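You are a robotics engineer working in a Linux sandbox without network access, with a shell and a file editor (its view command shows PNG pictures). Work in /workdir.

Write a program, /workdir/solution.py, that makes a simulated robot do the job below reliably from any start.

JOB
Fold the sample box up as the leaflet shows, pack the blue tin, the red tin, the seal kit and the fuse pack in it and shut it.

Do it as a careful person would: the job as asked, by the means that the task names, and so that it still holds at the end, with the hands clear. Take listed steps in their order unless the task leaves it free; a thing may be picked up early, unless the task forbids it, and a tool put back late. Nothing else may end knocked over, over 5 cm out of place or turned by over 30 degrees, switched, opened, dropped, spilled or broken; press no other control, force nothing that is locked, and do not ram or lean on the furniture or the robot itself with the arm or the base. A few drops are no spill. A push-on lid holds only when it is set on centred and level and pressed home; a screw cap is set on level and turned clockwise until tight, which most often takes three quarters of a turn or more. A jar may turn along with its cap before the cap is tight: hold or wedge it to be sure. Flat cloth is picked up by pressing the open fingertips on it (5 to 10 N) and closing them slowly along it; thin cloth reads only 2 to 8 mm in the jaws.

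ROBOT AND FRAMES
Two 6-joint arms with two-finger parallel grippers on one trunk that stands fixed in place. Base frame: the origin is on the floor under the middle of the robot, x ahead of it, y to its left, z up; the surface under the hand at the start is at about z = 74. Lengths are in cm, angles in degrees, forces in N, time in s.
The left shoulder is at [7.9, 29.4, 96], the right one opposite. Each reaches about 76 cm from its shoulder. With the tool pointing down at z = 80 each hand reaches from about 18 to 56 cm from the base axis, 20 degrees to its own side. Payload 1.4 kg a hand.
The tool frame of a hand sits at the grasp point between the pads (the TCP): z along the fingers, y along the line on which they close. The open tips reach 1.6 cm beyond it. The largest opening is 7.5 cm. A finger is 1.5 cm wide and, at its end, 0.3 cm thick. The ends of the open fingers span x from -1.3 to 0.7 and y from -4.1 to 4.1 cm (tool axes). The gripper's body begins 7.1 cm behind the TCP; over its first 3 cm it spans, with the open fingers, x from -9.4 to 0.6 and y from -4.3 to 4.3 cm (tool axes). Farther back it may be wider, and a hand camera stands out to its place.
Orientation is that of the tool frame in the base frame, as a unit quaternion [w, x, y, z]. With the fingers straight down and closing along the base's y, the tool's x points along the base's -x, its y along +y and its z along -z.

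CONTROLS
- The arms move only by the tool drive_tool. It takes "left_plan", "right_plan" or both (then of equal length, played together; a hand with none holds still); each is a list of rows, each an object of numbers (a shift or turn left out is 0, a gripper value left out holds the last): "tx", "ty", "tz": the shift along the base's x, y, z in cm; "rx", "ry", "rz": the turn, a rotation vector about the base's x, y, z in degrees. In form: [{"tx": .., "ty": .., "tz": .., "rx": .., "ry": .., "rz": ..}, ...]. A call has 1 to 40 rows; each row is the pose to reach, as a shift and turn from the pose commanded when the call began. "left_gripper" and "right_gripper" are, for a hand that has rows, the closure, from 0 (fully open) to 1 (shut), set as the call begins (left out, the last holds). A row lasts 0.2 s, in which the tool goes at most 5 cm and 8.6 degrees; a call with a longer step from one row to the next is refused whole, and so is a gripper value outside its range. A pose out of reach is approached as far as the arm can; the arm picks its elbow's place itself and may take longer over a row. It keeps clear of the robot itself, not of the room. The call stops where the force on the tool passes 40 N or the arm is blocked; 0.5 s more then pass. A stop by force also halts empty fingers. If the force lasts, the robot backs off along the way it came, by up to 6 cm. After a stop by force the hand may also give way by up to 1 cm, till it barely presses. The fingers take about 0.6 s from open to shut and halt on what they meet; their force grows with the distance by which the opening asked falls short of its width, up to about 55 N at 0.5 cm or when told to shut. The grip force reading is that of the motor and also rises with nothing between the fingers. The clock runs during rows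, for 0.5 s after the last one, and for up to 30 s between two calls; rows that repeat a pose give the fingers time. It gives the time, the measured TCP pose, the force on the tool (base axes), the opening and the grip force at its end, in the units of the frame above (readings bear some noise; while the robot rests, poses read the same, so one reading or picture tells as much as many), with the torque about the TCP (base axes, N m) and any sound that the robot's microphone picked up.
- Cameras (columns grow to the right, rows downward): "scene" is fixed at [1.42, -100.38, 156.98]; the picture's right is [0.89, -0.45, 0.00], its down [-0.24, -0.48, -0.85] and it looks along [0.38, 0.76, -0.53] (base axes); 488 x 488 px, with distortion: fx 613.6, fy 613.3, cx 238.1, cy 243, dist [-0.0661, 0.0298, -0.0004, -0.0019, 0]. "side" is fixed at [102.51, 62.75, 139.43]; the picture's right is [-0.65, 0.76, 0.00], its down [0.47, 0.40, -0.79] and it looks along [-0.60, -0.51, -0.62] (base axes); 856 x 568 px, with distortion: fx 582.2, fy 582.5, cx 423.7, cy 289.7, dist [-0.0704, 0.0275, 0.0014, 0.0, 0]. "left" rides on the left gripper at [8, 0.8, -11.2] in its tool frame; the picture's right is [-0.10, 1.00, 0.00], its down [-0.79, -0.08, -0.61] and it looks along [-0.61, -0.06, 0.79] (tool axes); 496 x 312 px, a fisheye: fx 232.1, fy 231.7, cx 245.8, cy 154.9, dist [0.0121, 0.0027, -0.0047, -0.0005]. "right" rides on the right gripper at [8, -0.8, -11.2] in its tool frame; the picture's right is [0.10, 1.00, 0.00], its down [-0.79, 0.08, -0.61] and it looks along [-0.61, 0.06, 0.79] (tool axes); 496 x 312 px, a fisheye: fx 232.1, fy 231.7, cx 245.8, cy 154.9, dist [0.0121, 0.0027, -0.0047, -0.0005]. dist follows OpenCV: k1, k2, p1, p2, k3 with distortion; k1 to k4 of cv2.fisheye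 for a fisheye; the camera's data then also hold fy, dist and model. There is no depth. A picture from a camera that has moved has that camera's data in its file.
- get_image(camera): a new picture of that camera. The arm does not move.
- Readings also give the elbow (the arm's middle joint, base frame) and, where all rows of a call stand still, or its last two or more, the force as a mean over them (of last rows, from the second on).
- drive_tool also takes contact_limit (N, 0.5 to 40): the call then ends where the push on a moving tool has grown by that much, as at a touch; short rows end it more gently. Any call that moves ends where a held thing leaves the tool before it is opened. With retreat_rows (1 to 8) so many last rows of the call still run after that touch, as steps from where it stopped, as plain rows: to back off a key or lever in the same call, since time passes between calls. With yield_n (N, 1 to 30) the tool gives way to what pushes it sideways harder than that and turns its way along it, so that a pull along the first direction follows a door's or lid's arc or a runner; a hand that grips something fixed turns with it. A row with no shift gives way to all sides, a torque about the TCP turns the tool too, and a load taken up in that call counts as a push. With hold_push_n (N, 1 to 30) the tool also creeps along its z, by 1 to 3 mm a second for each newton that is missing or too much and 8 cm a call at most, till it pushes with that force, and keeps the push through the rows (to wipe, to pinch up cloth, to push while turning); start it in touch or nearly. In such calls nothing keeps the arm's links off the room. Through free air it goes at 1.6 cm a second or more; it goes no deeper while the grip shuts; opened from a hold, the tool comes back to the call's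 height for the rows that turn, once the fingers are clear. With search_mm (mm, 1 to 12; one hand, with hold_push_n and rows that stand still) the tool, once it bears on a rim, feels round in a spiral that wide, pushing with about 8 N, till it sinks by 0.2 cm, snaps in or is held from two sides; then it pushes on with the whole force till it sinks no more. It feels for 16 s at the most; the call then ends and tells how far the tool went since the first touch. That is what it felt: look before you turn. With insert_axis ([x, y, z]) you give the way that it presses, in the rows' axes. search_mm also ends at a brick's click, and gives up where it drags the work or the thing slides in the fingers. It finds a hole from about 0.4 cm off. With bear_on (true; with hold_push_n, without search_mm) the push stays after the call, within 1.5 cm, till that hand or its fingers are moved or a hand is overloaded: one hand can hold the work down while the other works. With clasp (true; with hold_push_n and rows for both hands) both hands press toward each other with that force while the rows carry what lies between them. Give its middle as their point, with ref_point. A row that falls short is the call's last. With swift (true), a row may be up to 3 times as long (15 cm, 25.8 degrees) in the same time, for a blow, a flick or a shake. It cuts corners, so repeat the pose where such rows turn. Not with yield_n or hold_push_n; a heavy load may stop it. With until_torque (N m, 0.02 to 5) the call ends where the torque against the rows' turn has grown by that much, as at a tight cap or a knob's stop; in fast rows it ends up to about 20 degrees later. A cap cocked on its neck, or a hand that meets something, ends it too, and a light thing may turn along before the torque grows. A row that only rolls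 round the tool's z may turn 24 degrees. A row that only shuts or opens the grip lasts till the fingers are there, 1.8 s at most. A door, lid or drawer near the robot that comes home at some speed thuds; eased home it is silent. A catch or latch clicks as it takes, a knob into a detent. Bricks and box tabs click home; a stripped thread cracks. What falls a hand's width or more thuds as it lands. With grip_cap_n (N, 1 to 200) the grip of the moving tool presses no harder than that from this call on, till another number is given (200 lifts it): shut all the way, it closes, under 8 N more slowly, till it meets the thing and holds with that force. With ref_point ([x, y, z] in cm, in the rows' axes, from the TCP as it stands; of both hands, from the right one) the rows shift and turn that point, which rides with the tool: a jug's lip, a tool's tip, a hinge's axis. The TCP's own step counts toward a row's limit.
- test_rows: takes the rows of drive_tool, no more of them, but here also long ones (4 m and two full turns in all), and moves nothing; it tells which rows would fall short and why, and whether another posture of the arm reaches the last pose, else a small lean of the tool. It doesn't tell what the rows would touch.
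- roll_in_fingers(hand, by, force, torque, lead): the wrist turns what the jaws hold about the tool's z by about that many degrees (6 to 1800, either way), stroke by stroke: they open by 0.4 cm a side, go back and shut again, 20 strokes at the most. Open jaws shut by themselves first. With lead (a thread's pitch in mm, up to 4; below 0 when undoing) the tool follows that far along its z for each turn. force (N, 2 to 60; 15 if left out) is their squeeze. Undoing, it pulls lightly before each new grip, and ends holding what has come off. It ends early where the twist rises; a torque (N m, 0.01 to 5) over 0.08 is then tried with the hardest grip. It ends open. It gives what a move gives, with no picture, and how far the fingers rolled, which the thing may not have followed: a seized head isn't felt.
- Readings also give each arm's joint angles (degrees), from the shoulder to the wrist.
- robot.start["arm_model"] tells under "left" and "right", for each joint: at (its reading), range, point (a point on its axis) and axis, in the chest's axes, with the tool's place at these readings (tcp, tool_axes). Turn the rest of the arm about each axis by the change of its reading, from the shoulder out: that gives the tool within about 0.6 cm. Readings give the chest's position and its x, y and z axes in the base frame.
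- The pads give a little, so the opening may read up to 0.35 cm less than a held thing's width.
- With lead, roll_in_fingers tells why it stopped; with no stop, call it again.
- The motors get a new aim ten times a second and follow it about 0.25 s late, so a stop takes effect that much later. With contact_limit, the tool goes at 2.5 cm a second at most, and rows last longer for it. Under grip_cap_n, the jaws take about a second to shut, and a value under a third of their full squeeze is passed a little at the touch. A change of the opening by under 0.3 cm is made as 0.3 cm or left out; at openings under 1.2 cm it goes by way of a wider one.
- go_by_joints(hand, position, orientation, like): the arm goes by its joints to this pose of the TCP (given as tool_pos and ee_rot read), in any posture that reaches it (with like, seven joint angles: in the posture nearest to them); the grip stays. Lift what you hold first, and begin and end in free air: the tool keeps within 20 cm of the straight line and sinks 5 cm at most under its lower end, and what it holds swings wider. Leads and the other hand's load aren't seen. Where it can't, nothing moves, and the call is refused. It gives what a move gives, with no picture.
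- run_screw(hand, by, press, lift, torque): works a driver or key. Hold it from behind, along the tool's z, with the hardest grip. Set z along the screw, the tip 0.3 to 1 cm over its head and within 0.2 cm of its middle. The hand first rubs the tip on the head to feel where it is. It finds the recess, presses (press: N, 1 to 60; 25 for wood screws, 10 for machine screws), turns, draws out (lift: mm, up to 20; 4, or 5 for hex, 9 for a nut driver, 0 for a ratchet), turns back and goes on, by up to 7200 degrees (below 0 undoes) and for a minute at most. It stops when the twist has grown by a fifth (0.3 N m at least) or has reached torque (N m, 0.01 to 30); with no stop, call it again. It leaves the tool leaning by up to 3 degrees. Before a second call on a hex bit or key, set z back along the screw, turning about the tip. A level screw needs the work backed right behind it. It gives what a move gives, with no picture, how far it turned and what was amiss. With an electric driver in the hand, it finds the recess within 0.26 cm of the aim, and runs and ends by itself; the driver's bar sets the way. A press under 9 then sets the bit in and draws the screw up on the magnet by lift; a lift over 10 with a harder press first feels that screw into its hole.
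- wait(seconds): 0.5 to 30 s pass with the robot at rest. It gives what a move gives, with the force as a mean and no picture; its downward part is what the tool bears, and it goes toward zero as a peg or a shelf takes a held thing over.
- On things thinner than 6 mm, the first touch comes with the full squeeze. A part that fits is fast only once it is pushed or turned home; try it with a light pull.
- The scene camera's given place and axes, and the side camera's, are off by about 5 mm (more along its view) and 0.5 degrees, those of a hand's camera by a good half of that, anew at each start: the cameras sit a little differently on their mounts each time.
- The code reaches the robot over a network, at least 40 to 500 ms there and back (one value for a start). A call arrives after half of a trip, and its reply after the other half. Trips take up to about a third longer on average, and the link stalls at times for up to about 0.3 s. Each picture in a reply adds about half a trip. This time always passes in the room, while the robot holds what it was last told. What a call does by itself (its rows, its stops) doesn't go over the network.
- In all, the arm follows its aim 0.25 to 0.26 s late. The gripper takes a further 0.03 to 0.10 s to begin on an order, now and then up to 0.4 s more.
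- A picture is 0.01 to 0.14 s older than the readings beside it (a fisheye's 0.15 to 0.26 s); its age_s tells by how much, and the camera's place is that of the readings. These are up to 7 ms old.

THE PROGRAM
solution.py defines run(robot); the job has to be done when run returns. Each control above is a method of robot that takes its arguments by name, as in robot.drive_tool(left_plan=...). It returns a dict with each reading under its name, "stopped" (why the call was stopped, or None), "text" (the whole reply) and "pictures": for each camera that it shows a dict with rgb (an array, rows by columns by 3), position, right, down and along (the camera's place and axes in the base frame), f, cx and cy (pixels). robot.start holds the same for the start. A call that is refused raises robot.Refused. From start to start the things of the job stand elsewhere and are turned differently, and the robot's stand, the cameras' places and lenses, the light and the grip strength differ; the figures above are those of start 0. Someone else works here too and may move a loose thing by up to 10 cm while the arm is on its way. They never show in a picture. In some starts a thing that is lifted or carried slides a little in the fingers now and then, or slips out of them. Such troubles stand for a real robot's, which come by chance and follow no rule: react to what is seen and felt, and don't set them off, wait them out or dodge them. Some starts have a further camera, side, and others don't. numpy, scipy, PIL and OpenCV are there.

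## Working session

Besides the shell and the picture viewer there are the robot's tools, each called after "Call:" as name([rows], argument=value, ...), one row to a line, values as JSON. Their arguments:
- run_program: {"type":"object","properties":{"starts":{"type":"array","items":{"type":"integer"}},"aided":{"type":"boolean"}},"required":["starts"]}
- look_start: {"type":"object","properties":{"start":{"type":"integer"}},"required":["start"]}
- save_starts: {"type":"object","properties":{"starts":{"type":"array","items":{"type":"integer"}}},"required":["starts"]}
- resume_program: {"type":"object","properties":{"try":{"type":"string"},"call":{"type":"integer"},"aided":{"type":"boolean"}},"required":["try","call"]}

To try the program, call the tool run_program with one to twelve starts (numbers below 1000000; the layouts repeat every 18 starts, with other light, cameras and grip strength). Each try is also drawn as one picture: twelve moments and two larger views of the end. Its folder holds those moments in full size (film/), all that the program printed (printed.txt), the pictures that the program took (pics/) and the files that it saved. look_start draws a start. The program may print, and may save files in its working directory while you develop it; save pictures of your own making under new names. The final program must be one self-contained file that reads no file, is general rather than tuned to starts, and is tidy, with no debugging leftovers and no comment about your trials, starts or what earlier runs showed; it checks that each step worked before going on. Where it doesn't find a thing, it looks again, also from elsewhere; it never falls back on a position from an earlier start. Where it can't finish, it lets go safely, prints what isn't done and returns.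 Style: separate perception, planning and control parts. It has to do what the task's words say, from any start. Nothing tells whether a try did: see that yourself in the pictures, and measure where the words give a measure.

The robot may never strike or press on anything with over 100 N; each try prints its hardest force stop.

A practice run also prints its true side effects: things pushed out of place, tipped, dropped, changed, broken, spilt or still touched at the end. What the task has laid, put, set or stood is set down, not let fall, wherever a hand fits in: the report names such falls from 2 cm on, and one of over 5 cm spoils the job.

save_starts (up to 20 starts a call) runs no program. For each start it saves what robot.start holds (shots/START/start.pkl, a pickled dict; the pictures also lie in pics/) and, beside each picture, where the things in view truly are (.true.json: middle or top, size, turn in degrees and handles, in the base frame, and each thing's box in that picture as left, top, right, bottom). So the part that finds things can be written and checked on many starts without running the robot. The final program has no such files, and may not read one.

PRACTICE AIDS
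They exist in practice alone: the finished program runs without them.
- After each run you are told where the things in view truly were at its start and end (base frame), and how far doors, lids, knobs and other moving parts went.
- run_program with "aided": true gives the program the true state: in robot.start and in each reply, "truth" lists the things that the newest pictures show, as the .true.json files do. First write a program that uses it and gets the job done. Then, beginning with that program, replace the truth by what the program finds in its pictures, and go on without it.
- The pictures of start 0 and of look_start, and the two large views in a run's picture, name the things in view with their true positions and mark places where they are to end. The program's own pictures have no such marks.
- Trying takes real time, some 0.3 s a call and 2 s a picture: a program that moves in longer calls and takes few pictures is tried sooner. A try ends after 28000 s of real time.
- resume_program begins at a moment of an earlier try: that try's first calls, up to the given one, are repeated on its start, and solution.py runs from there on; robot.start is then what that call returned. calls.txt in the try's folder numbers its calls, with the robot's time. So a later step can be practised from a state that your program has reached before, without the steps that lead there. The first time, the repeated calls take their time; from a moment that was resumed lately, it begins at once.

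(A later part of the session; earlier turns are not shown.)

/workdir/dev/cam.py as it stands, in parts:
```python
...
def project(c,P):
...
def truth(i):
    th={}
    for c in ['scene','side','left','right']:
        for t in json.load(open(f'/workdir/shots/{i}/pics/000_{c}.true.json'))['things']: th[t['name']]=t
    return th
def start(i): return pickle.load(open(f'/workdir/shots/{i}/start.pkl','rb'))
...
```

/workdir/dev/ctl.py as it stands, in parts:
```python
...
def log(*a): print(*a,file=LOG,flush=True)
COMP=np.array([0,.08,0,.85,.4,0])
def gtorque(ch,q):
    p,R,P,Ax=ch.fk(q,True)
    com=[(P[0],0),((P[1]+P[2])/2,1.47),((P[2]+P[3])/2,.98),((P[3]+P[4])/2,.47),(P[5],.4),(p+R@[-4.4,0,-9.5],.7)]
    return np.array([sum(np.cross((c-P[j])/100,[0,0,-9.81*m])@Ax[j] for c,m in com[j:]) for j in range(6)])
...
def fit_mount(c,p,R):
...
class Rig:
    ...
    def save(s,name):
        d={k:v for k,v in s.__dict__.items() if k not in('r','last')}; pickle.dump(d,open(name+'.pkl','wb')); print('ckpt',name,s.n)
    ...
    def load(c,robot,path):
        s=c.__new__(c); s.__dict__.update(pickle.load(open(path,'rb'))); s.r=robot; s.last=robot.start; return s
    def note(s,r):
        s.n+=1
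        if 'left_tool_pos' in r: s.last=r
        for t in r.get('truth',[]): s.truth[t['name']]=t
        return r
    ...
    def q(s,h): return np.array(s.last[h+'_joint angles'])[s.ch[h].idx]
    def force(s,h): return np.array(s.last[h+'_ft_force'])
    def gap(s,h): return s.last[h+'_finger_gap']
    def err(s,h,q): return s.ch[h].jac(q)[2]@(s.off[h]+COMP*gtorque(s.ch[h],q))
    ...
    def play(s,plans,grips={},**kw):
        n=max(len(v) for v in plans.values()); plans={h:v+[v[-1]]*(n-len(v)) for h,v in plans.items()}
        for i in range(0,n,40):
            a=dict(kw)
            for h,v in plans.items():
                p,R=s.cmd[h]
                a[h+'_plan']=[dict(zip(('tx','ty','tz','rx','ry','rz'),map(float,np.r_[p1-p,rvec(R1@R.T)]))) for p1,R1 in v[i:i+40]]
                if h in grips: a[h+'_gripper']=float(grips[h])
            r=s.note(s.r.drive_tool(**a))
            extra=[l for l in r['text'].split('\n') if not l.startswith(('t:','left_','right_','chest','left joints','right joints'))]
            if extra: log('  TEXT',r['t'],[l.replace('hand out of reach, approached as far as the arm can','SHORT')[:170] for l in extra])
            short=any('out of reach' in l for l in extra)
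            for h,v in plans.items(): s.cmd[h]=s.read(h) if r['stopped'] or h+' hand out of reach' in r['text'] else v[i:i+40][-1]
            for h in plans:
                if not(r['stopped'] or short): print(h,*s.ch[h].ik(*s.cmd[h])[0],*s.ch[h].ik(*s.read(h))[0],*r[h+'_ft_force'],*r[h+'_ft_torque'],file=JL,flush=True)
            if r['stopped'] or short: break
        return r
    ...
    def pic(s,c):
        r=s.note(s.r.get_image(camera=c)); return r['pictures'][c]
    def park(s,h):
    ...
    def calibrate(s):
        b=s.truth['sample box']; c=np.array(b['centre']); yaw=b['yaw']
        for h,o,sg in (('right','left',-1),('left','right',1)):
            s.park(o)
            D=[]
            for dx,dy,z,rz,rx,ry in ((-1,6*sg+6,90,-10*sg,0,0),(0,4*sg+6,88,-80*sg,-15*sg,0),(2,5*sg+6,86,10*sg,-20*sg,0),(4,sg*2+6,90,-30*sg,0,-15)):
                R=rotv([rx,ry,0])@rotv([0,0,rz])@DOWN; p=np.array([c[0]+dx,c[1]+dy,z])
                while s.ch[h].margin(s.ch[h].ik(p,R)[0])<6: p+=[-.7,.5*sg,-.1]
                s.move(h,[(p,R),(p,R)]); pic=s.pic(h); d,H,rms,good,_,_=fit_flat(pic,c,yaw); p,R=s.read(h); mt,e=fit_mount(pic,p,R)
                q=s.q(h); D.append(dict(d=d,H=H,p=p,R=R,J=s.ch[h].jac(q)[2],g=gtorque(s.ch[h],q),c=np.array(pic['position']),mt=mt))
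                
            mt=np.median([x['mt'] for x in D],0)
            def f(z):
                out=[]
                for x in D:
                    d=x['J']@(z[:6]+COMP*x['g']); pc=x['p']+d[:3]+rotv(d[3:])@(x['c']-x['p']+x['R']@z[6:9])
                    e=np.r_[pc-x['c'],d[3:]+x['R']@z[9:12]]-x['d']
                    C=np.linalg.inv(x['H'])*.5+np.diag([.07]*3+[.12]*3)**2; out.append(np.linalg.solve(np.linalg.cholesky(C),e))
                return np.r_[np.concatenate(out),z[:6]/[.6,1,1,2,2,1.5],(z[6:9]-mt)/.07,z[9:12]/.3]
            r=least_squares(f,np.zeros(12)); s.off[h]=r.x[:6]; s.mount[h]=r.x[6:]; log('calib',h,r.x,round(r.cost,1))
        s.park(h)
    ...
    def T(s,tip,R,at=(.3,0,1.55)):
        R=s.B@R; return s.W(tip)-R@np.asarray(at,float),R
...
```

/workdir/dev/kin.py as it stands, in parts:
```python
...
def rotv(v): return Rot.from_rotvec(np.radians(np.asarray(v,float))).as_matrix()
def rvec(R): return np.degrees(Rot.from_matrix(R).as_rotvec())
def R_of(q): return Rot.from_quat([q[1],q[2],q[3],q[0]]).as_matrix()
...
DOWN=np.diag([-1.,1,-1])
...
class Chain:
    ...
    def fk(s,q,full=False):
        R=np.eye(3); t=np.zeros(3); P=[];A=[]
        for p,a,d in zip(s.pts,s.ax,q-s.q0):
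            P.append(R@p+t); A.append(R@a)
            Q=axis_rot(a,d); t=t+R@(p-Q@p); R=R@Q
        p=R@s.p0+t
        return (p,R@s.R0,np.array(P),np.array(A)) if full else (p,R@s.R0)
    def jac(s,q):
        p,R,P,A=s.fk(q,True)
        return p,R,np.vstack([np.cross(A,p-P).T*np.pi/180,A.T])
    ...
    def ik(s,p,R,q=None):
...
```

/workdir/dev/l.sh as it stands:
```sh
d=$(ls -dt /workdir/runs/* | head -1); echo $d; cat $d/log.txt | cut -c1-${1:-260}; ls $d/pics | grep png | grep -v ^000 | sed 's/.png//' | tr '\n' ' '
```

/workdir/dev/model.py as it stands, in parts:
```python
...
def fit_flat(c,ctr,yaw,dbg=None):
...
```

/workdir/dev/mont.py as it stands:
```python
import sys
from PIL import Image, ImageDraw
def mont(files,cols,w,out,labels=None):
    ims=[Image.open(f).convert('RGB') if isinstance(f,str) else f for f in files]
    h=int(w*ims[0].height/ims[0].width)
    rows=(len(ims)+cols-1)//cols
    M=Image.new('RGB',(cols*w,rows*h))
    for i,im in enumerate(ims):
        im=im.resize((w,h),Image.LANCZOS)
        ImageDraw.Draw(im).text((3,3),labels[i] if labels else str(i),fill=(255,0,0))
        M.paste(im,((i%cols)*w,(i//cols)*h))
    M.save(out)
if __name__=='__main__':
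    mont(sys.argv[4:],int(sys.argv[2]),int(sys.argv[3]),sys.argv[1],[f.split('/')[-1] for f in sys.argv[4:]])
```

View /workdir/view/a.png

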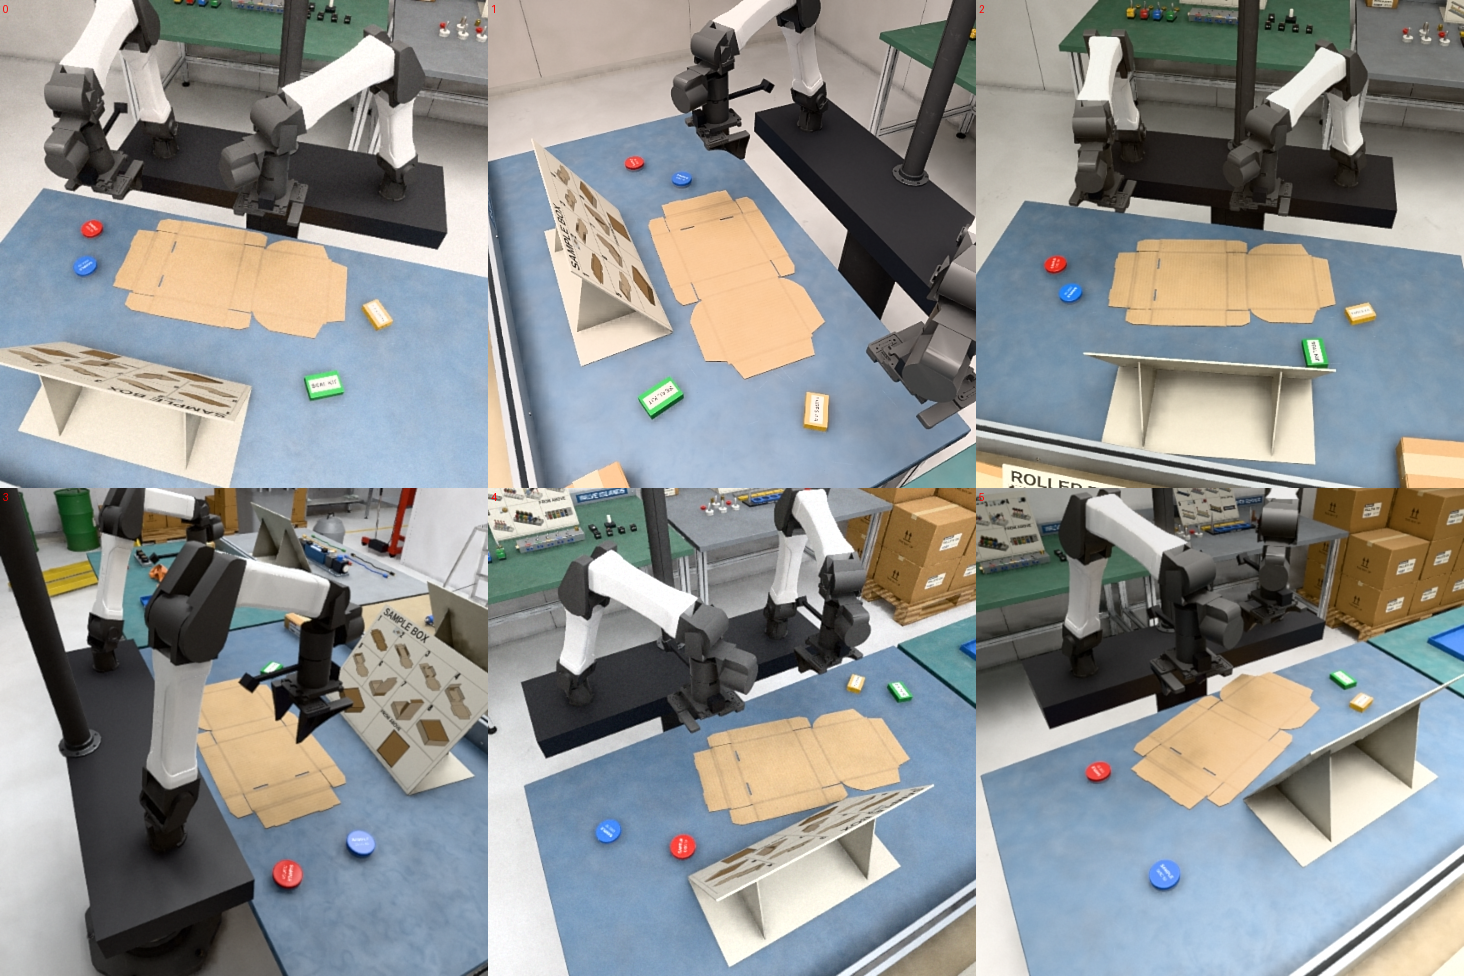

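```bash
cd /workdir; ls runs/002_start0/pics runs/003_start0/pics runs/003_start15/pics | grep png | tr '\n' ' '; python3 -c "
from PIL import Image
import sys,glob; sys.path.insert(0,'dev')
from mont import mont
f=sorted(glob.glob('runs/002_start0/pics/*.png'))
f=[x for x in f if '000_' not in x]
mont(f[:6],3,400,'view/a.png',[x[-14:] for x in f[:6]])"
```

```text
000_left.png 000_right.png 000_scene.png 000_side.png 004_left.png 008_left.png 011_left.png 014_left.png 018_left.png 021_left.png 024_left.png 000_left.png 000_right.png 000_scene.png 000_side.png 003_right.png 006_right.png 008_right.png 011_right.png 013_right.png 016_right.png 018_right.png 021_right.png 023_right.png 025_right.png 028_right.png 030_right.png 032_right.png 035_right.png 037_right.png 039_right.png 043_left.png 045_left.png 047_left.png 050_left.png 052_left.png 055_left.png 057_left.png 059_left.png 062_left.png 064_left.png 066_left.png 069_left.png 071_left.png 073_left.png 076_left.png 078_left.png 000_left.png 000_right.png 000_scene.png 000_side.png 003_right.png 006_right.png 008_right.png 011_right.png 013_right.png 016_right.png 018_right.png 021_right.png 023_right.png 026_right.png 028_right.png 031_right.png 033_right.png 036_right.png 038_right.png 040_right.png 044_left.png 047_left.png 049_left.png 052_left.png 054_left.png 057_left.png 059_left.png 062_left.png 064_left.png 067_left.png 069_left.png 072_left.png 074_left.png 077_left.png 079_left.png 082_left.png 
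```

View /workdir/view/a.png

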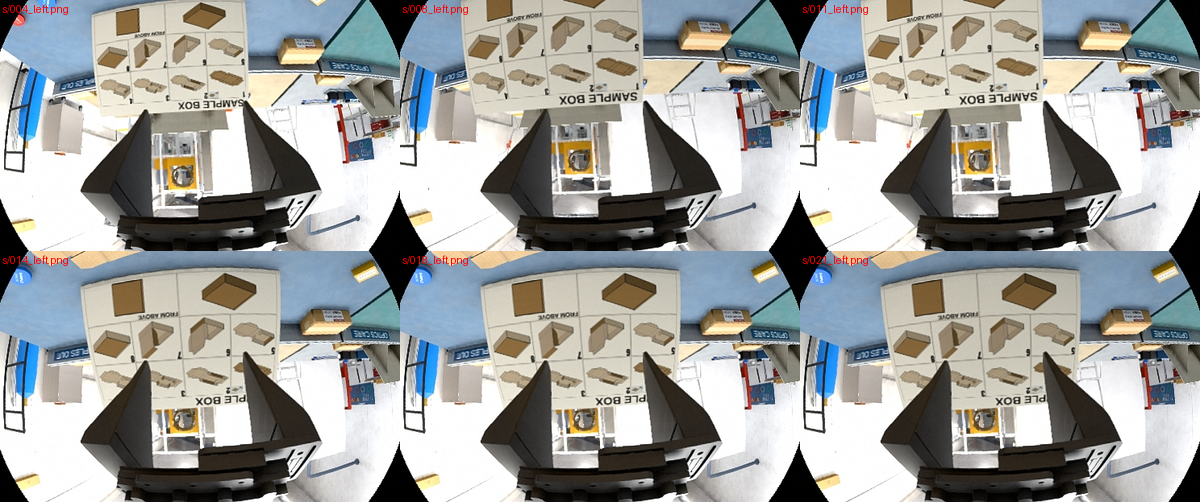

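```bash
cd /workdir; python3 -c "
from PIL import Image
a=Image.open('runs/002_start0/pics/008_left.png').crop((80,0,320,140)).rotate(180).resize((1440,840),Image.BICUBIC); a.save('view/a.png')"
```

```text
(no output)
```

View /workdir/view/a.png

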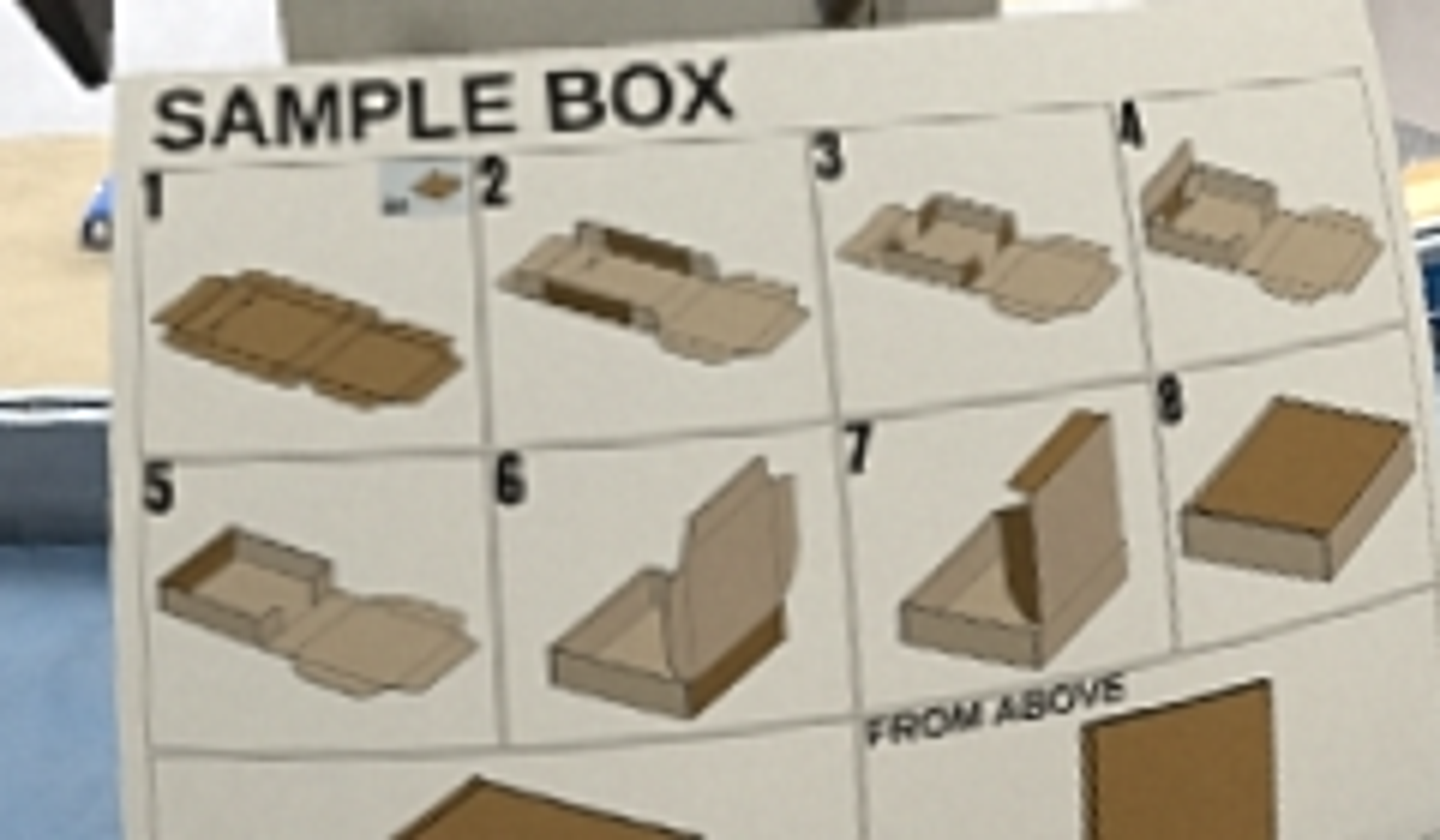

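```bash
cd /workdir/dev; cat > rig.py <<'E'
import numpy as np, pickle, os, cv2, glob
from collections import namedtuple
from kin import *
from model import *
from cam import *
from ctl import log, gtorque, COMP, fit_mount
from scipy.optimize import least_squares
np.set_printoptions(precision=2,suppress=True,linewidth=200)
KP=np.radians([80,80,80,10,10,10])
TIP=np.array([.6,0,1.6]); UP=np.array([0,0,1.]); ZERO=np.zeros(3)
V=lambda *a:np.array(a,float)
def unit(a): a=np.asarray(a,float); return a/np.linalg.norm(a)
class Way(namedtuple('Way','p R F T')):
    def shifted(s,d): return s._replace(p=s.p+d)
def way(p,R): return Way(np.asarray(p,float),R,ZERO,ZERO)
def blend(a,b,f):
    R=rotv(rvec(b.R@a.R.T)*f)@a.R; ta,tb=a.p+a.R@TIP,b.p+b.R@TIP
    return Way(ta+(tb-ta)*f-R@TIP,R,a.F+(b.F-a.F)*f,a.T+(b.T-a.T)*f)
class Frame:
    def __init__(s,xy,yaw,flip):
        s.o=V(xy[0],xy[1],74); s.flip=flip; s.yaw=yaw; s.B=rotv([0,0,yaw])@np.diag([flip,1,1.])
    def W(s,p): return s.o+s.B@np.asarray(p,float)
    def local(s,p): return s.B.T@(p-s.o)
    def way(s,tip,along,cam,finger=None,push=ZERO,twist=ZERO):
        """finger: offset of the meant tip from the middle (box axes)"""
        z=s.B@unit(along); x=s.B@np.asarray(cam,float); x=unit(x-z*(x@z)); R=np.stack([x,np.cross(z,x),z],1)
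        t=s.W(tip); p=t-R@TIP-(ZERO if finger is None else s.B@finger); F=s.B@np.asarray(push,float)
        return Way(p,R,F,np.cross((t-p)/100,F)+s.flip*s.B@np.asarray(twist,float))
class Arm:
    def __init__(s,rig,h):
        s.g=rig; s.h=h; s.ch=Chain(rig.last,h); s.off=np.zeros(6); s.mount=np.zeros(6); s.sg=1 if h=='left' else -1
        s.sync()
    def rd(s,k): return s.g.last[s.h+'_'+k]
    def read(s): return V(*s.rd('tool_pos')),R_of(s.rd('ee_rot'))
    def sync(s): s.cmd=s.read(); s.at=way(*s.pose())
    @property
    def gap(s): return s.rd('finger_gap')
    @property
    def F(s): return V(*s.rd('ft_force'))
    def bias(s,q): return s.off+COMP*gtorque(s.ch,q)
    def pose(s):
        q=s.ch.ik(*s.read())[0]; return s.ch.fk(q+s.bias(q))
    def tip(s,y=0): p,R=s.pose(); return p+R@(TIP+[0,y,0])
    def joints(s,w):
        q,short=s.ch.ik(w.p,w.R); J=s.ch.jac(q)[2]; tau=J[:3].T@w.F*(180/np.pi/100)+J[3:].T@w.T
        q=q-s.bias(q); return q,q+tau/KP,short
    def margin(s,w):
        q,qc,short=s.joints(w); return min(s.ch.margin(q),s.ch.margin(qc))-100*short
    def rows(s,ways,step,turn):
        out=[]; a=s.at; last=s.cmd
        for b in ways:
            if s.margin(b)<2: log('REACH',s.h,b.p,s.joints(b))
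            end=s.ch.fk(s.joints(b)[1])
            n=max(1,int(np.ceil(max(np.linalg.norm(end[0]-last[0])/step,np.linalg.norm(rvec(end[1]@last[1].T))/turn))))
            for i in range(1,n+1):
                w=blend(a,b,i/n); p,R=s.ch.fk(s.joints(w)[1]) if s.ch.ik(w.p,w.R)[1]==0 else (w.p,w.R)
                d=rvec(R@last[1].T); m=max(1,int(np.ceil(max(np.linalg.norm(p-last[0])/4.9,np.linalg.norm(d)/8.4))))
                out+=[(last[0]+(p-last[0])*k/m,rotv(d*k/m)@last[1],w) for k in range(1,m+1)]; last=(p,R)
            a=b
        return out
    def move(s,*ways,gap=None,step=4.,turn=7.5,**kw): return s.g.play({s.h:s.rows(ways,step,turn)},{} if gap is None else {s.h:gap},**kw)
    def grip(s,gap,n=1,**kw): return s.g.play({s.h:[(*s.cmd,s.at)]*n},{s.h:gap},**kw)
    def lift(s,z,**kw):
        p,R=s.pose(); return s.move(way(p,R),way([p[0],p[1],max(p[2],z)],R),**kw)
    def park(s,gap=7.5):
        p,R=s.pose(); s.move(way([p[0],p[1],max(p[2],86)],R),way([30.,s.sg*38,95.],DOWN),gap=gap)
class Rig:
    def __init__(s,robot):
        s.r=robot; s.last=robot.start; s.truth={}; s.n=0; s.note(robot.start); s.n=0
        s.arm={h:Arm(s,h) for h in ('left','right')}; s.setbox()
    def __getstate__(s): return {k:v for k,v in s.__dict__.items() if k not in('r','last')}
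    def note(s,r):
        s.n+=1
        if 'left_tool_pos' in r: s.last=r
        for t in r.get('truth',[]): s.truth[t['name']]=t
        return r
    def play(s,plans,gaps={},**kw):
        n=max(len(v) for v in plans.values()); plans={h:v+[v[-1]]*(n-len(v)) for h,v in plans.items()}
        for i in range(0,n,40):
            a=dict(kw)
            for h,v in plans.items():
                p,R=s.arm[h].cmd
                a[h+'_plan']=[dict(zip(('tx','ty','tz','rx','ry','rz'),map(float,np.r_[p1-p,rvec(R1@R.T)]))) for p1,R1,_ in v[i:i+40]]
                if h in gaps: a[h+'_gripper']=float(np.clip(1-gaps[h]/7.5,0,1))
            r=s.note(s.r.drive_tool(**a))
            extra=[l for l in r['text'].split('\n') if not l.startswith(('t:','left_','right_','chest','left joints','right joints','stops so'))]
            if extra: log('  TEXT',r['t'],[l.replace('hand out of reach, approached as far as the arm can','SHORT')[:170] for l in extra])
            bad=False
            for h,v in plans.items():
                if r['stopped'] or h+' hand out of reach' in r['text']: s.arm[h].sync(); bad=True
                else: e=v[i:i+40][-1]; s.arm[h].cmd=e[:2]; s.arm[h].at=e[2]
            if bad: return False
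        return True
    def pic(s,c): return s.note(s.r.get_image(camera=c))['pictures'][c]
    def calibrate(s):
        b=s.truth['sample box']; c=np.array(b['centre']); yaw=b['yaw']
        for h,o,sg in (('right','left',-1),('left','right',1)):
            s.arm[o].park(); A=s.arm[h]; D=[]; k=6*s.f.flip
            for dx,dy,z,rz,rx,ry in ((-1,6*sg+k,90,-10*sg,0,0),(0,4*sg+k,88,-80*sg,-15*sg,0),(2,5*sg+k,86,10*sg,-20*sg,0),(4,sg*2+k,90,-30*sg,0,-15)):
                R=rotv([rx,ry,0])@rotv([0,0,rz])@DOWN; p=np.array([c[0]+dx,c[1]+dy,z])
                while A.margin(way(p,R))<6: p+=[-.7,.5*sg,-.1]
                A.move(way(p,R),way(p,R)); pic=s.pic(h); d,H,rms,good,_,_=fit_flat(pic,c,yaw); p,R=A.read(); mt,e=fit_mount(pic,p,R)
                q=A.ch.ik(p,R)[0]; D.append(dict(d=d,H=H,p=p,R=R,J=A.ch.jac(q)[2],g=gtorque(A.ch,q),c=np.array(pic['position']),mt=mt))
            mt=np.median([x['mt'] for x in D],0)
            def f(z):
                out=[]
                for x in D:
                    d=x['J']@(z[:6]+COMP*x['g']); pc=x['p']+d[:3]+rotv(d[3:])@(x['c']-x['p']+x['R']@z[6:9])
                    e=np.r_[pc-x['c'],d[3:]+x['R']@z[9:12]]-x['d']
                    C=np.linalg.inv(x['H'])*.5+np.diag([.07]*3+[.12]*3)**2; out.append(np.linalg.solve(np.linalg.cholesky(C),e))
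                return np.r_[np.concatenate(out),z[:6]/[.6,1,1,2,2,1.5],(z[6:9]-mt)/.07,z[9:12]/.3]
            r=least_squares(f,np.zeros(12)); A.off=r.x[:6]; A.mount=r.x[6:]; A.at=way(*A.pose()); log('calib',h,r.x,round(r.cost,1))
        A.park()
    def setbox(s):
        b=s.truth['sample box']; s.f=Frame(b['centre'],b['yaw'],1 if abs(b['yaw'])<90 else -1)
        s.front,s.back=[s.arm[h] for h in ('right','left')[::s.f.flip]]
        return s.f
    def angles(s):
        seen={t['name'] for t in s.last.get('truth',[])}
        return {k[11:].replace('left ','-').replace('right ','+').replace(' wall','').replace('lid ','').replace('front ','f').replace('back ','b'):round(t['now']) for k,t in sorted(s.truth.items()) if 'now' in t and k in seen and abs(t['now'])>.5}
    def st(s,tag='',A=None,only=None):
        b=s.truth['sample box']; a=s.angles(); x=''
        if only: a={k:v for k,v in a.items() if any(o in k for o in only)}
        if A:
            p,R=A.pose(); f=Frame(b['centre'],b['yaw'],s.f.flip)
            x=f'tip {f.local(A.tip())} err {np.linalg.norm(A.at.p-p):.1f} {np.linalg.norm(rvec(A.at.R@R.T)):.0f} F {np.round(-f.B.T@A.F)} gap {A.gap:.2f} {A.rd("finger_force"):.0f}'
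        log(tag,x,b['centre'],b['yaw'],b['tilt'] or '',str(a).replace("'",''))
def stages(robot,todo,src=None):
    """todo: [(name,fn)], src: (try, name of last stage done)"""
    if src:
        g=pickle.load(open(f'/workdir/runs/{src[0]}/{src[1]}.pkl','rb')); g.r=robot; g.last=robot.start
        pickle.dump(g,open(src[1]+'.pkl','wb'))
    else: g=Rig(robot)
    for name,fn in todo:
        log('==',name); fn(g); pickle.dump(g,open(name+'.pkl','wb')); print('ckpt',name,g.n); log('ckpt',name,g.n,'t',g.last.get('t'))
E
cat > steps.py <<'E'
from rig import *
U=V(1,0,0); VV=V(0,1,0)
def lean(deg,toward): return -UP*np.cos(np.radians(deg))+unit(toward)*np.sin(np.radians(deg))
def drag(g,xy,yaw=0):
    f=g.setbox(); A=g.front; to=Frame(xy,yaw if f.flip>0 else 180-yaw,f.flip)
    k=lambda f,z,P=0:f.way([0,-3,z],lean(15,VV),-VV,push=-UP*P)
    A.move(k(f,10),k(f,1.5),gap=7.5); A.move(k(f,.3),k(f,.3,10),step=1); g.st('down',A)
    goal=k(to,.3,10); A.move(goal,step=1.2,turn=2); g.st('moved',A)
    for _ in range(2):
        p,R=A.pose(); e=goal.p-p; e[2]=0; A.move(A.at._replace(p=A.at.p+e,R=rotv([0,0,rvec(goal.R@R.T)[2]])@A.at.R)); g.st('fix',A)
    A.lift(80); g.st('dragged',A)
def crease_moment(th,length): return .000835*length*(8+.38*th if th>13 else th)
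class Flap:
    def __init__(s,c,n,L,length,cam,pitch):
        s.c=V(*c,.3); s.n=np.asarray(n,float); s.L=L; s.length=length; s.a=np.cross(s.n,UP); s.cam=np.asarray(cam,float); s.pitch=pitch
    def way(s,f,tip,phi,gap,P=0,M=0,lat=0):
        Q=rotv(s.a*phi)
        return f.way(tip,Q@lean(s.pitch,-s.cam),Q@s.cam,finger=-Q@s.n*gap/2,push=-UP*P-s.n*lat,twist=s.a*M)
def prise(g,A,fl,phis,first,only,P=26,cap=20,d=.8):
    f=g.setbox(); gap=fl.L+d+.9; tip=fl.c-fl.n*d
    if first: A.move(fl.way(f,tip+UP*8,-2,gap),gap=gap)
    A.move(fl.way(f,tip+UP*1.2,-2,gap),gap=gap)
    A.move(fl.way(f,tip,-2,gap),fl.way(f,tip,-2,gap,P,-.25),step=1); g.st('down',A,only)
    A.grip(fl.L-1.5,grip_cap_n=cap); g.st('squeeze',A,only)
    for phi in phis:
        A.move(fl.way(f,tip,phi,A.gap,P,min(.3,phi*.02),2),gap=fl.L-1.5,step=1,turn=3); g.st(phi,A,only)
    return f,tip,gap
def raise_side(g,A,fl,only):
    f,tip,gap=prise(g,A,fl,(8,16,22,28),True,only)
    A.move(fl.way(f,tip,10,gap,3),gap=gap); g.st('open',A,only)
    f,tip,gap=prise(g,A,fl,(8,16,24,30),False,only)
    rad=lambda th,r:fl.c-UP*.15+r*(fl.n*np.cos(np.radians(th))+UP*np.sin(np.radians(th)))
    A.move(fl.way(f,rad(75,1.5),15,2.5,8,.4),gap=0,grip_cap_n=40); g.st('pinch',A,only)
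    for th in (105,120,132,142):
        A.move(fl.way(f,rad(th,1.5),th-90,0,8,crease_moment(th,fl.length)),step=1.5,turn=4); g.st(th,A,only)
    A.move(*[fl.way(f,rad(th,1.6),th-90,0,3,(th-80)*.012) for th in (120,100,82)],step=1.5); g.st('back',A,only)
    A.grip(2.5); A.lift(84); g.st('done',A)
def sides(g):
    for s in (1,-1): raise_side(g,g.front,Flap((9.65*s,0),U*s,4.93,17.6,-VV,22),['side','ear'])
E
cat > ../solution.py <<'E'
import sys; sys.path.insert(0,'/workdir/dev')
from steps import *
def run(robot):
    stages(robot,[('cal',lambda g:g.calibrate()),('drag',lambda g:drag(g,(38,-4))),('sides',sides)])
E
```

```text
(no output)
```

Call:
run_program(starts=[6], aided=true)

```text
start 6: the program ran to its end; ended at 155 s after 73 calls; force stops 0; side effects: none; picture: runs/016_start6/film.png
truly, at the start (base frame, cm): sample box middle [39.1, -6.4, 74.1], turned 10.0 degrees; blue tin middle [49.8, -34.0, 74.9], turned -15.0 degrees; sample box inside top [39.0, -6.2, 74.3], turned 10.0 degrees; red tin middle [41.3, -41.3, 74.9], turned -170.0 degrees; seal kit middle [56.4, 25.5, 74.9], turned 14.0 degrees; fuse pack middle [43.1, 35.6, 74.9], turned 116.0 degrees; sample box inner wall middle [41.9, -23.3, 74.1], turned to 0.0 degrees (shut 90.0, open 0.0); sample box back wall middle [37.1, 5.1, 74.1], turned to -0.0 degrees (shut 90.0, open 0.0); sample box lid middle [35.3, 16.0, 74.1], turned to 0.0 degrees (shut 90.0, open 0.0); sample box wall top middle [41.4, -20.6, 74.1], turned to -0.0 degrees (shut 90.0, open 0.0); sample box left lid wing middle [24.3, 14.5, 74.1], turned to 0.0 degrees (shut 90.0, open 0.0); sample box front wall middle [41.0, -17.9, 74.1], turned to -0.0 degrees (shut 90.0, open 0.0); sample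 box left back ear middle [25.2, 3.0, 74.1], turned to 0.0 degrees (shut 90.0, open 0.0); sample box left front ear middle [29.1, -20.0, 74.1], turned to -0.0 degrees (shut 90.0, open 0.0); sample box right lid wing middle [46.2, 18.2, 74.1], turned to 0.0 degrees (shut 90.0, open 0.0); sample box lid flap middle [33.5, 26.5, 74.1], turned to 0.0 degrees (shut 90.0, open 0.0)
truly, at the end (base frame, cm): sample box middle [36.7, -2.6, 74.2], turned 3.0 degrees; blue tin middle [49.8, -34.0, 74.9], turned -15.0 degrees; sample box inside top [36.7, -2.5, 74.3], turned 3.0 degrees; red tin middle [41.3, -41.3, 74.9], turned -170.0 degrees; seal kit middle [56.4, 25.5, 74.9], turned 14.0 degrees; fuse pack middle [43.3, 35.7, 74.9], turned 118.0 degrees; sample box left side middle [24.6, -3.3, 74.2], turned to -0.0 degrees (shut 90.0, open 0.0); sample box left front ear middle [25.3, -15.0, 74.2], turned to 0.0 degrees (shut 90.0, open 0.0); sample box left back ear middle [24.0, 8.2, 74.2], turned to 0.0 degrees (shut 90.0, open 0.0); sample box front wall middle [37.4, -14.2, 74.2], turned to 0.0 degrees (shut 90.0, open 0.0); sample box wall top middle [37.5, -17.0, 74.2], turned to -0.0 degrees (shut 90.0, open 0.0); sample box back wall middle [36.1, 9.0, 74.2], turned to -0.0 degrees (shut 90.0, open 0.0); sample box inner wall middle [37.7, -19.8, 74.2], turned to 0.0 degrees (shut 90.0, open 0.0); sample box lid flap middle [34.8, 30.7, 74.2], turned to 0.0 degrees (shut 90.0, open 0.0); sample box right side middle [48.8, -1.9, 74.3], turned to 3.9 degrees (shut 90.0, open 0.0); sample box left lid wing middle [24.3, 19.8, 74.2], turned to 0.0 degrees (shut 90.0, open 0.0)
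truly, parts that move: sample box inner wall turns from 90 (shut) to 0 (open) degrees: 0 at the start, 0 to 0 on the way, 0 at the end; sample box back wall turns from 90 (shut) to 0 (open) degrees: -0 at the start, -0 to 0.1 on the way, -0 at the end; sample box lid turns from 90 (shut) to 0 (open) degrees: 0 at the start, 0 to 0 on the way, 0 at the end; sample box wall top turns from 90 (shut) to 0 (open) degrees: -0 at the start, -0 to -0 on the way, -0 at the end; sample box left lid wing turns from 90 (shut) to 0 (open) degrees: 0 at the start, 0 to 0 on the way, 0 at the end; sample box front wall turns from 90 (shut) to 0 (open) degrees: -0 at the start, -0 to 0.1 on the way, 0 at the end; sample box left back ear turns from 90 (shut) to 0 (open) degrees: 0 at the start, 0 to 0 on the way, 0 at the end; sample box left front ear turns from 90 (shut) to 0 (open) degrees: -0 at the start, -0 to -0 on the way, 0 at the end
ckpt cal 19
ckpt drag 25
ckpt sides 73
```

```bash
cd /workdir/dev; sh l.sh 200
```

```text
/workdir/runs/016_start6
== cal
calib right [ 0.37  0.88 -2.26  2.59  2.49 -0.33  0.28  0.15 -0.46  0.01  0.09 -0.13] 17.9
calib left [ 0.72 -1.27  0.69 -1.14  2.17  0.61  0.15  0.04 -0.36 -0.05  0.18 -0.05] 8.4
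ckpt cal 19 t 36.7
== drag
down tip [-0.09 -3.22  0.13] err 0.3 0 F [-1. -0. -9.] gap 7.50 0 [39.1, -6.4, 74.1] 10.0  {}
moved tip [-0.29 -3.11  0.15] err 2.0 4 F [  2.   6. -10.] gap 7.48 0 [38.5, -5.9, 74.1] 9.0  {}
fix tip [-0.34 -2.88  0.14] err 2.5 5 F [-0.  4. -9.] gap 7.48 0 [37.8, -4.8, 74.1] 8.0  {}
fix tip [-0.35 -2.76  0.11] err 2.7 5 F [  1.   5. -10.] gap 7.50 0 [37.6, -4.6, 74.1] 8.0  {}
dragged tip [-0.31 -2.99  4.1 ] err 0.3 1 F [4. 2. 2.] gap 7.50 0 [37.6, -4.6, 74.2] 8.0  {}
ckpt drag 25 t 48.6
== sides
down tip [11.88 -0.39 -0.8 ] err 1.1 2 F [ -2.  -1. -23.] gap 6.55 0 [37.6, -4.6, 74.1] 8.0  {}
squeeze tip [11.57 -0.35 -0.8 ] err 1.1 2 F [  0.  -0. -23.] gap 5.12 16 [38.0, -4.6, 74.1] 8.0  {}
8 tip [11.05 -0.14 -0.31] err 1.0 1 F [ -5.  -1. -19.] gap 4.75 14 [38.0, -4.6, 74.1] 8.0  {+side: 12}
  TEXT 66.6 ['stopped in row 3 (right hand): the arm was blocked (hand on something outside); the commanded pose is now the measured one']
16 tip [11.97  0.01  0.86] err 0.0 0 F [ 2.  2. -5.] gap 3.99 0 [37.9, -4.5, 74.1] 8.0  {+side: 4}
  TEXT 71.8 ['stopped in row 19 (right hand): the arm was blocked (hand on something outside); the commanded pose is now the measured one']
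22 tip [11.62 -0.1   1.07] err 0.0 0 F [-1.  1. -2.] gap 3.40 0 [38.2, -4.5, 74.2] 9.0  {+side: 4}
  TEXT 77.4 ['stopped in row 21 (right hand): the arm was blocked (hand on something outside); the commanded pose is now the measured one']
28 tip [11.67  0.1   1.26] err 0.0 0 F [ 4.  3. -4.] gap 3.40 0 [38.2, -4.5, 74.2] 9.0  {+side: 4}
open tip [13.23  0.06  0.55] err 0.5 1 F [ 5.  3. -5.] gap 6.57 0 [36.6, -4.0, 74.1] 6.0  {+side: 3}
down tip [11.59 -0.4  -0.87] err 1.8 5 F [  4.   0. -29.] gap 6.51 0 [35.7, -4.0, 74.1] 5.0  {+side: 4}
squeeze tip [12.18 -0.32 -1.04] err 1.3 3 F [  1.   1. -27.] gap 3.63 14 [36.3, -3.9, 74.2] 5.0 1 {+side: 1}
8 tip [11.46 -0.07 -0.78] err 1.4 1 F [ -7.  -0. -26.] gap 3.34 0 [36.3, -3.9, 74.2] 5.0  {}
  TEXT 90.8 ['stopped in row 3 (right hand): the arm was blocked (hand on something outside); the commanded pose is now the measured one']
16 tip [12.23  0.24  0.7 ] err 0.0 0 F [-1.  1. -4.] gap 3.38 0 [36.5, -3.9, 74.1] 5.0  {+side: 2}
  TEXT 96.2 ['stopped in row 20 (right hand): the arm was blocked (hand on something outside); the commanded pose is now the measured one']
24 tip [12.05  0.06  1.15] err 0.0 0 F [ 1.  1. -3.] gap 3.38 0 [36.8, -3.8, 74.1] 6.0  {+side: 4}
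  TEXT 101.8 ['stopped in row 21 (right hand): the arm was blocked (hand on something outside); the commanded pose is now the measured one']
30 tip [12.16  0.25  1.36] err 0.0 0 F [ 2.  2. -4.] gap 3.38 0 [36.9, -3.8, 74.2] 6.0  {+side: 4}
pinch tip [11.08 -0.07  0.05] err 1.9 2 F [ 4.  2. -7.] gap 0.00 13 [36.4, -3.7, 74.2] 5.0  {+side: 1}
105 tip [10.97  0.28  0.08] err 1.8 2 F [-5. -1. -7.] gap 0.00 13 [35.9, -3.9, 74.2] 4.0  {}
120 tip [10.93  0.36  0.22] err 1.3 1 F [-5. -2. -3.] gap 0.00 13 [35.1, -3.8, 74.2] 2.0  {}
132 tip [10.79  0.3   0.12] err 1.1 2 F [-1.  1. -9.] gap 0.00 12 [34.2, -3.4, 74.2] -1.0 1 {}
142 tip [10.66  0.35  0.05] err 1.0 2 F [-2.  1. -9.] gap 0.00 13 [34.1, -3.3, 74.2] -2.0  {}
back tip [11.    0.01 -0.1 ] err 2.3 4 F [ 7.  4. -3.] gap 0.00 13 [34.1, -3.3, 74.1] -2.0  {+side: 1}
done tip [ 8.27 -0.7   6.02] err 2.8 5 F [10.  5.  1.] gap 2.50 0 [35.1, -3.9, 74.2] 2.0  {+side: 4}
  TEXT 118.0 ["right SHORT: row 1 (row 1: the arm would meet the robot's body; short by 3.3 cm and 0.0 degrees)"]
  TEXT 119.1 ["right SHORT: row 1 (row 1: the arm would meet the robot's body; short by 0.7 cm and 1.0 degrees)"]
down tip [-13.62  -0.39   6.14] err 0.0 0 F [-1. -1.  1.] gap 6.68 0 [35.1, -3.9, 74.2] 2.0  {+side: 4}
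squeeze tip [-13.63  -0.4    6.16] err 0.0 0 F [ 1.  1. -1.] gap 3.65 0 [35.1, -3.9, 74.2] 2.0  {+side: 4}
8 tip [-13.65  -3.45   0.33] err 4.3 9 F [  5.   2. -30.] gap 3.28 0 [35.1, -3.9, 74.2] 2.0  {+side: 4}
16 tip [-13.36  -3.34   0.66] err 4.2 10 F [  2.   2. -28.] gap 3.28 0 [35.1, -3.9, 74.2] 2.0  {+side: 4}
22 tip [-13.17  -3.38   0.68] err 4.1 10 F [  4.   2. -25.] gap 3.25 0 [35.1, -3.9, 74.2] 2.0  {+side: 4}
28 tip [-13.04  -3.41   0.69] err 4.2 10 F [  4.   1. -24.] gap 3.23 0 [35.1, -3.9, 74.2] 2.0  {+side: 4}
open tip [-15.02  -2.89   1.38] err 3.9 10 F [ -2.   2. -12.] gap 6.57 0 [35.1, -3.9, 74.2] 2.0  {+side: 4}
  TEXT 132.9 ["right SHORT: row 3 (row 3: the arm would meet the robot's body; short by 1.0 cm and 2.0 degrees)"]
down tip [-13.    -0.72   0.52] err 0.0 0 F [-0.  1. -5.] gap 6.64 0 [36.1, -3.0, 74.1] 2.0  {+side: 4}
squeeze tip [-12.94  -0.6    0.52] err 0.3 1 F [-1.  1. -3.] gap 3.67 0 [36.3, -2.9, 74.1] 2.0  {+side: 4}
8 tip [-13.04  -1.06   0.27] err 1.0 2 F [  4.   0. -27.] gap 3.32 0 [36.4, -2.9, 74.2] 2.0  {+side: 4}
16 tip [-12.69  -1.02   0.56] err 0.9 2 F [  4.  -1. -27.] gap 3.30 0 [36.4, -2.9, 74.2] 2.0  {+side: 4}
24 tip [-12.48  -1.08   0.6 ] err 0.9 1 F [  5.  -0. -27.] gap 3.25 0 [36.4, -2.9, 74.2] 2.0  {+side: 4}
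30 tip [-12.33  -1.12   0.66] err 0.9 2 F [  3.  -1. -24.] gap 3.25 0 [36.4, -2.9, 74.2] 2.0  {+side: 4}
pinch tip [-12.52  -1.25   0.55] err 1.7 3 F [-2. -0.  2.] gap 0.42 0 [35.6, -3.3, 74.1] 2.0  {+side: 4}
105 tip [-12.47  -2.09   0.34] err 3.2 6 F [ 5.  2. -3.] gap 0.00 0 [35.6, -3.3, 74.1] 2.0  {+side: 4}
120 tip [-12.3   -2.17   0.21] err 2.9 5 F [ 5.  2. -3.] gap 0.00 0 [36.3, -3.1, 74.2] 3.0  {+side: 4}
132 tip [-12.27  -2.04   0.  ] err 2.4 5 F [ 6.  2. -3.] gap 0.00 0 [37.0, -2.7, 74.1] 4.0  {+side: 4}
142 tip [-11.89  -2.01  -0.21] err 2.2 4 F [ 8.  3. -6.] gap 0.00 0 [37.0, -2.6, 74.2] 4.0  {+side: 4}
back tip [-12.63  -1.93   0.68] err 1.6 3 F [ 1.  2. -2.] gap 0.00 0 [37.0, -2.6, 74.2] 4.0  {+side: 4}
done tip [-12.21  -2.2    7.59] err 0.8 1 F [-0.  1.  3.] gap 2.50 0 [36.7, -2.6, 74.2] 3.0  {+side: 4}
ckpt sides 73 t 154.6
003_right 006_right 008_right 011_right 015_left 017_left 020_left 022_left 
```

```bash
cd /workdir/dev; head -c 1500 ../runs/016_start6/calls.txt; echo; sed -n 28,36p ../runs/016_start6/calls.txt | cut -c1-300; cat > t.py <<'E'
from steps import *
g=pickle.load(open('../runs/016_start6/drag.pkl','rb')); f=g.setbox(); A=g.front
for s in (1,-1):
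  for pitch in (0,11,22):
    fl=Flap((9.65*s,0),U*s,4.93,17.6,-VV,pitch)
    for phi in (0,8,12,16,28):
        w=fl.way(f,fl.c-fl.n*.8,phi,5,26,min(.3,phi*.02),2); q,qc,sh=A.joints(w); a=A.ch.fk(q); b=A.ch.fk(qc)
        print(s,pitch,phi,qc-q,b[0]-a[0],np.linalg.norm(b[0]-a[0]).round(1),np.linalg.norm(rvec(b[1]@a[1].T)).round(1))
E
python3 t.py
```

```text
1 2.6 s drive_tool
2 4.6 s drive_tool
3 5.0 s get_image
4 8.3 s drive_tool
5 8.7 s get_image
6 12.6 s drive_tool
7 12.9 s get_image
8 15.6 s drive_tool
9 16.0 s get_image
10 19.3 s drive_tool
11 22.1 s drive_tool
12 22.5 s get_image
13 25.8 s drive_tool
14 26.1 s get_image
15 30.0 s drive_tool
16 30.4 s get_image
17 33.1 s drive_tool
18 33.4 s get_image
19 36.7 s drive_tool
20 41.0 s drive_tool
21 43.1 s drive_tool
22 45.0 s drive_tool
23 46.1 s drive_tool
24 47.1 s drive_tool
25 48.6 s drive_tool
26 50.7 s drive_tool
27 51.9 s drive_tool
28 55.5 s drive_tool
29 61.3 s drive_tool
30 64.2 s drive_tool
31 66.6 s drive_tool
32 71.8 s drive_tool
33 77.4 s drive_tool
34 79.0 s drive_tool
35 80.3 s drive_tool
36 83.8 s drive_tool
37 86.6 s drive_tool
38 88.9 s drive_tool
39 90.8 s drive_tool
40 96.2 s drive_tool
41 101.8 s drive_tool
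42 103.5 s drive_tool
43 104.5 s drive_tool
44 106.2 s drive_tool
45 107.8 s drive_tool
46 109.3 s drive_tool
47 112.0 s drive_tool
48 113.2 s drive_tool
49 114.9 s drive_tool
50 116.9 s drive_tool
51 118.0 s drive_tool
52 119.1 s drive_tool
53 121.9 s drive_tool
54 125.0 s drive_tool
55 126.4 s drive_tool
56 127.7 s drive_tool
57 128.9 s drive_tool
58 130.2 s drive_tool
59 131.4 s drive_tool
60 132.9 s drive_tool
61 135.8 s drive_tool
62 138.0 s drive_tool
63 139.5 s drive_tool
64 140.9 s drive_tool
65 142.3 s drive_tool
66 143.5 s drive_tool
67 144.6 s drive_tool
68 146.2 s drive_tool
69 147.7 s drive_tool
70 149.1 s drive_tool
71 151.9 s drive_tool

28 55.5 s drive_tool
29 61.3 s drive_tool
30 64.2 s drive_tool
31 66.6 s drive_tool
32 71.8 s drive_tool
33 77.4 s drive_tool
34 79.0 s drive_tool
35 80.3 s drive_tool
36 83.8 s drive_tool
1 0 0 [ 0.3   8.89  4.17 -4.31 -5.71  0.57] [-4.46 -0.9  -9.4 ] 10.4 10.5
1 0 8 [ 0.3   8.77  4.49 -0.62 -6.95  1.6 ] [-6.3  -2.   -9.17] 11.3 14.5
1 0 12 [ 0.3   8.7   4.62  1.15 -7.56  2.11] [-7.1  -2.52 -9.17] 11.9 16.4
1 0 16 [ 0.3   8.65  4.74  2.97 -8.2   2.6 ] [-7.87 -3.04 -9.26] 12.5 18.4
1 0 28 [  0.3    8.6    5.07   8.84 -10.44   4.  ] [-10.09  -4.73 -10.02] 15.0 24.6
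1 11 0 [ 0.3   8.91  4.55 -0.63 -1.23 -0.14] [-5.44 -2.86 -8.99] 10.9 12.9
1 11 8 [ 0.3   8.8   4.87  3.41 -2.48  0.73] [-7.39 -3.9  -8.89] 12.2 17.4
1 11 12 [ 0.3   8.75  5.01  5.37 -3.11  1.16] [-8.28 -4.42 -8.97] 13.0 19.6
1 11 16 [ 0.3   8.7   5.13  7.37 -3.78  1.61] [-9.15 -4.96 -9.13] 13.8 21.8
1 11 28 [ 0.3   8.67  5.49 13.77 -6.07  3.07] [-11.7   -6.67 -10.16] 16.9 28.8
1 22 0 [ 0.3   8.9   4.8   2.19  3.54 -0.82] [-6.19 -4.48 -9.03] 11.8 16.0
1 22 8 [ 0.3   8.81  5.12  6.45  2.27 -0.1 ] [-8.21 -5.42 -9.04] 13.4 20.5
1 22 12 [0.3  8.76 5.25 8.51 1.61 0.25] [-9.15 -5.89 -9.17] 14.2 22.6
1 22 16 [ 0.3   8.72  5.38 10.62  0.9   0.65] [-10.1   -6.37  -9.4 ] 15.2 24.9
1 22 28 [ 0.3   8.72  5.74 17.39 -1.48  2.18] [-12.93  -7.95 -10.6 ] 18.5 32.4
-1 0 0 [-0.3   5.53  2.54 -4.97 -6.23 -0.57] [-2.44 -0.64 -3.77] 4.5 6.9
-1 0 8 [-0.3   5.65  2.38 -7.84 -4.32 -1.6 ] [-1.13  0.21 -4.13] 4.3 4.5
-1 0 12 [-0.3   5.7   2.28 -9.38 -3.42 -2.11] [-0.44  0.63 -4.42] 4.5 4.3
-1 0 16 [ -0.3    5.74   2.16 -11.06  -2.5   -2.6 ] [ 0.32  1.06 -4.79] 4.9 5.1
-1 0 28 [ -0.3    5.75   1.66 -17.08   0.43  -4.  ] [ 2.88  2.32 -6.41] 7.4 11.5
-1 11 0 [-0.3   5.57  3.01  0.53 -2.62  0.14] [-3.45 -3.24 -3.37] 5.8 9.5
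-1 11 8 [-0.3   5.67  2.8  -2.92 -0.67 -0.73] [-1.98 -2.18 -3.6 ] 4.7 5.4
-1 11 12 [-0.3   5.71  2.68 -4.76  0.23 -1.16] [-1.2  -1.67 -3.83] 4.3 3.4
-1 11 16 [-0.3   5.74  2.52 -6.73  1.13 -1.6 ] [-0.35 -1.16 -4.15] 4.3 1.9
-1 11 28 [ -0.3    5.72   1.92 -13.62   3.85  -3.07] [ 2.51  0.36 -5.65] 6.2 8.6
-1 22 0 [-0.3   5.58  3.33  5.31  1.6   0.83] [-4.48 -5.44 -3.5 ] 7.9 14.6
-1 22 8 [-0.3   5.65  3.09  1.37  3.51  0.11] [-2.9  -4.28 -3.58] 6.3 10.8
-1 22 12 [-0.3   5.69  2.94 -0.7   4.37 -0.25] [-2.05 -3.72 -3.74] 5.7 9.0
-1 22 16 [-0.3   5.71  2.77 -2.9   5.21 -0.64] [-1.14 -3.17 -3.99] 5.2 7.4
-1 22 28 [ -0.3    5.66   2.1  -10.44   7.6   -2.17] [ 1.91 -1.53 -5.32] 5.9 8.6
```

```bash
cd /workdir/dev; cat > t.py <<'E'
from cam import *; from mont import mont
ims=[]
for i in range(18):
    S=start(i); best=None
    x=np.arange(95,5,-.4); y=np.arange(70,-70,-.4); Y,X=np.meshgrid(y,x); P=np.stack([X,Y,0*X+74],-1)
    cs=sorted([S['pictures'][c] for c in('scene','side')],key=lambda c:c['position'][0])
    c=cs[0]; m=project(c,P).astype(np.float32); im=cv2.remap(c['rgb'],m[...,0],m[...,1],cv2.INTER_LINEAR)
    for xx in range(10,90,10): im[int((95-xx)/.4),::4]=255
    im[::4,175]=255
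    ims.append(Image.fromarray(im))
mont(ims,4,400,'../view/a.png')
E
python3 t.py
```

```text
(no output)
```

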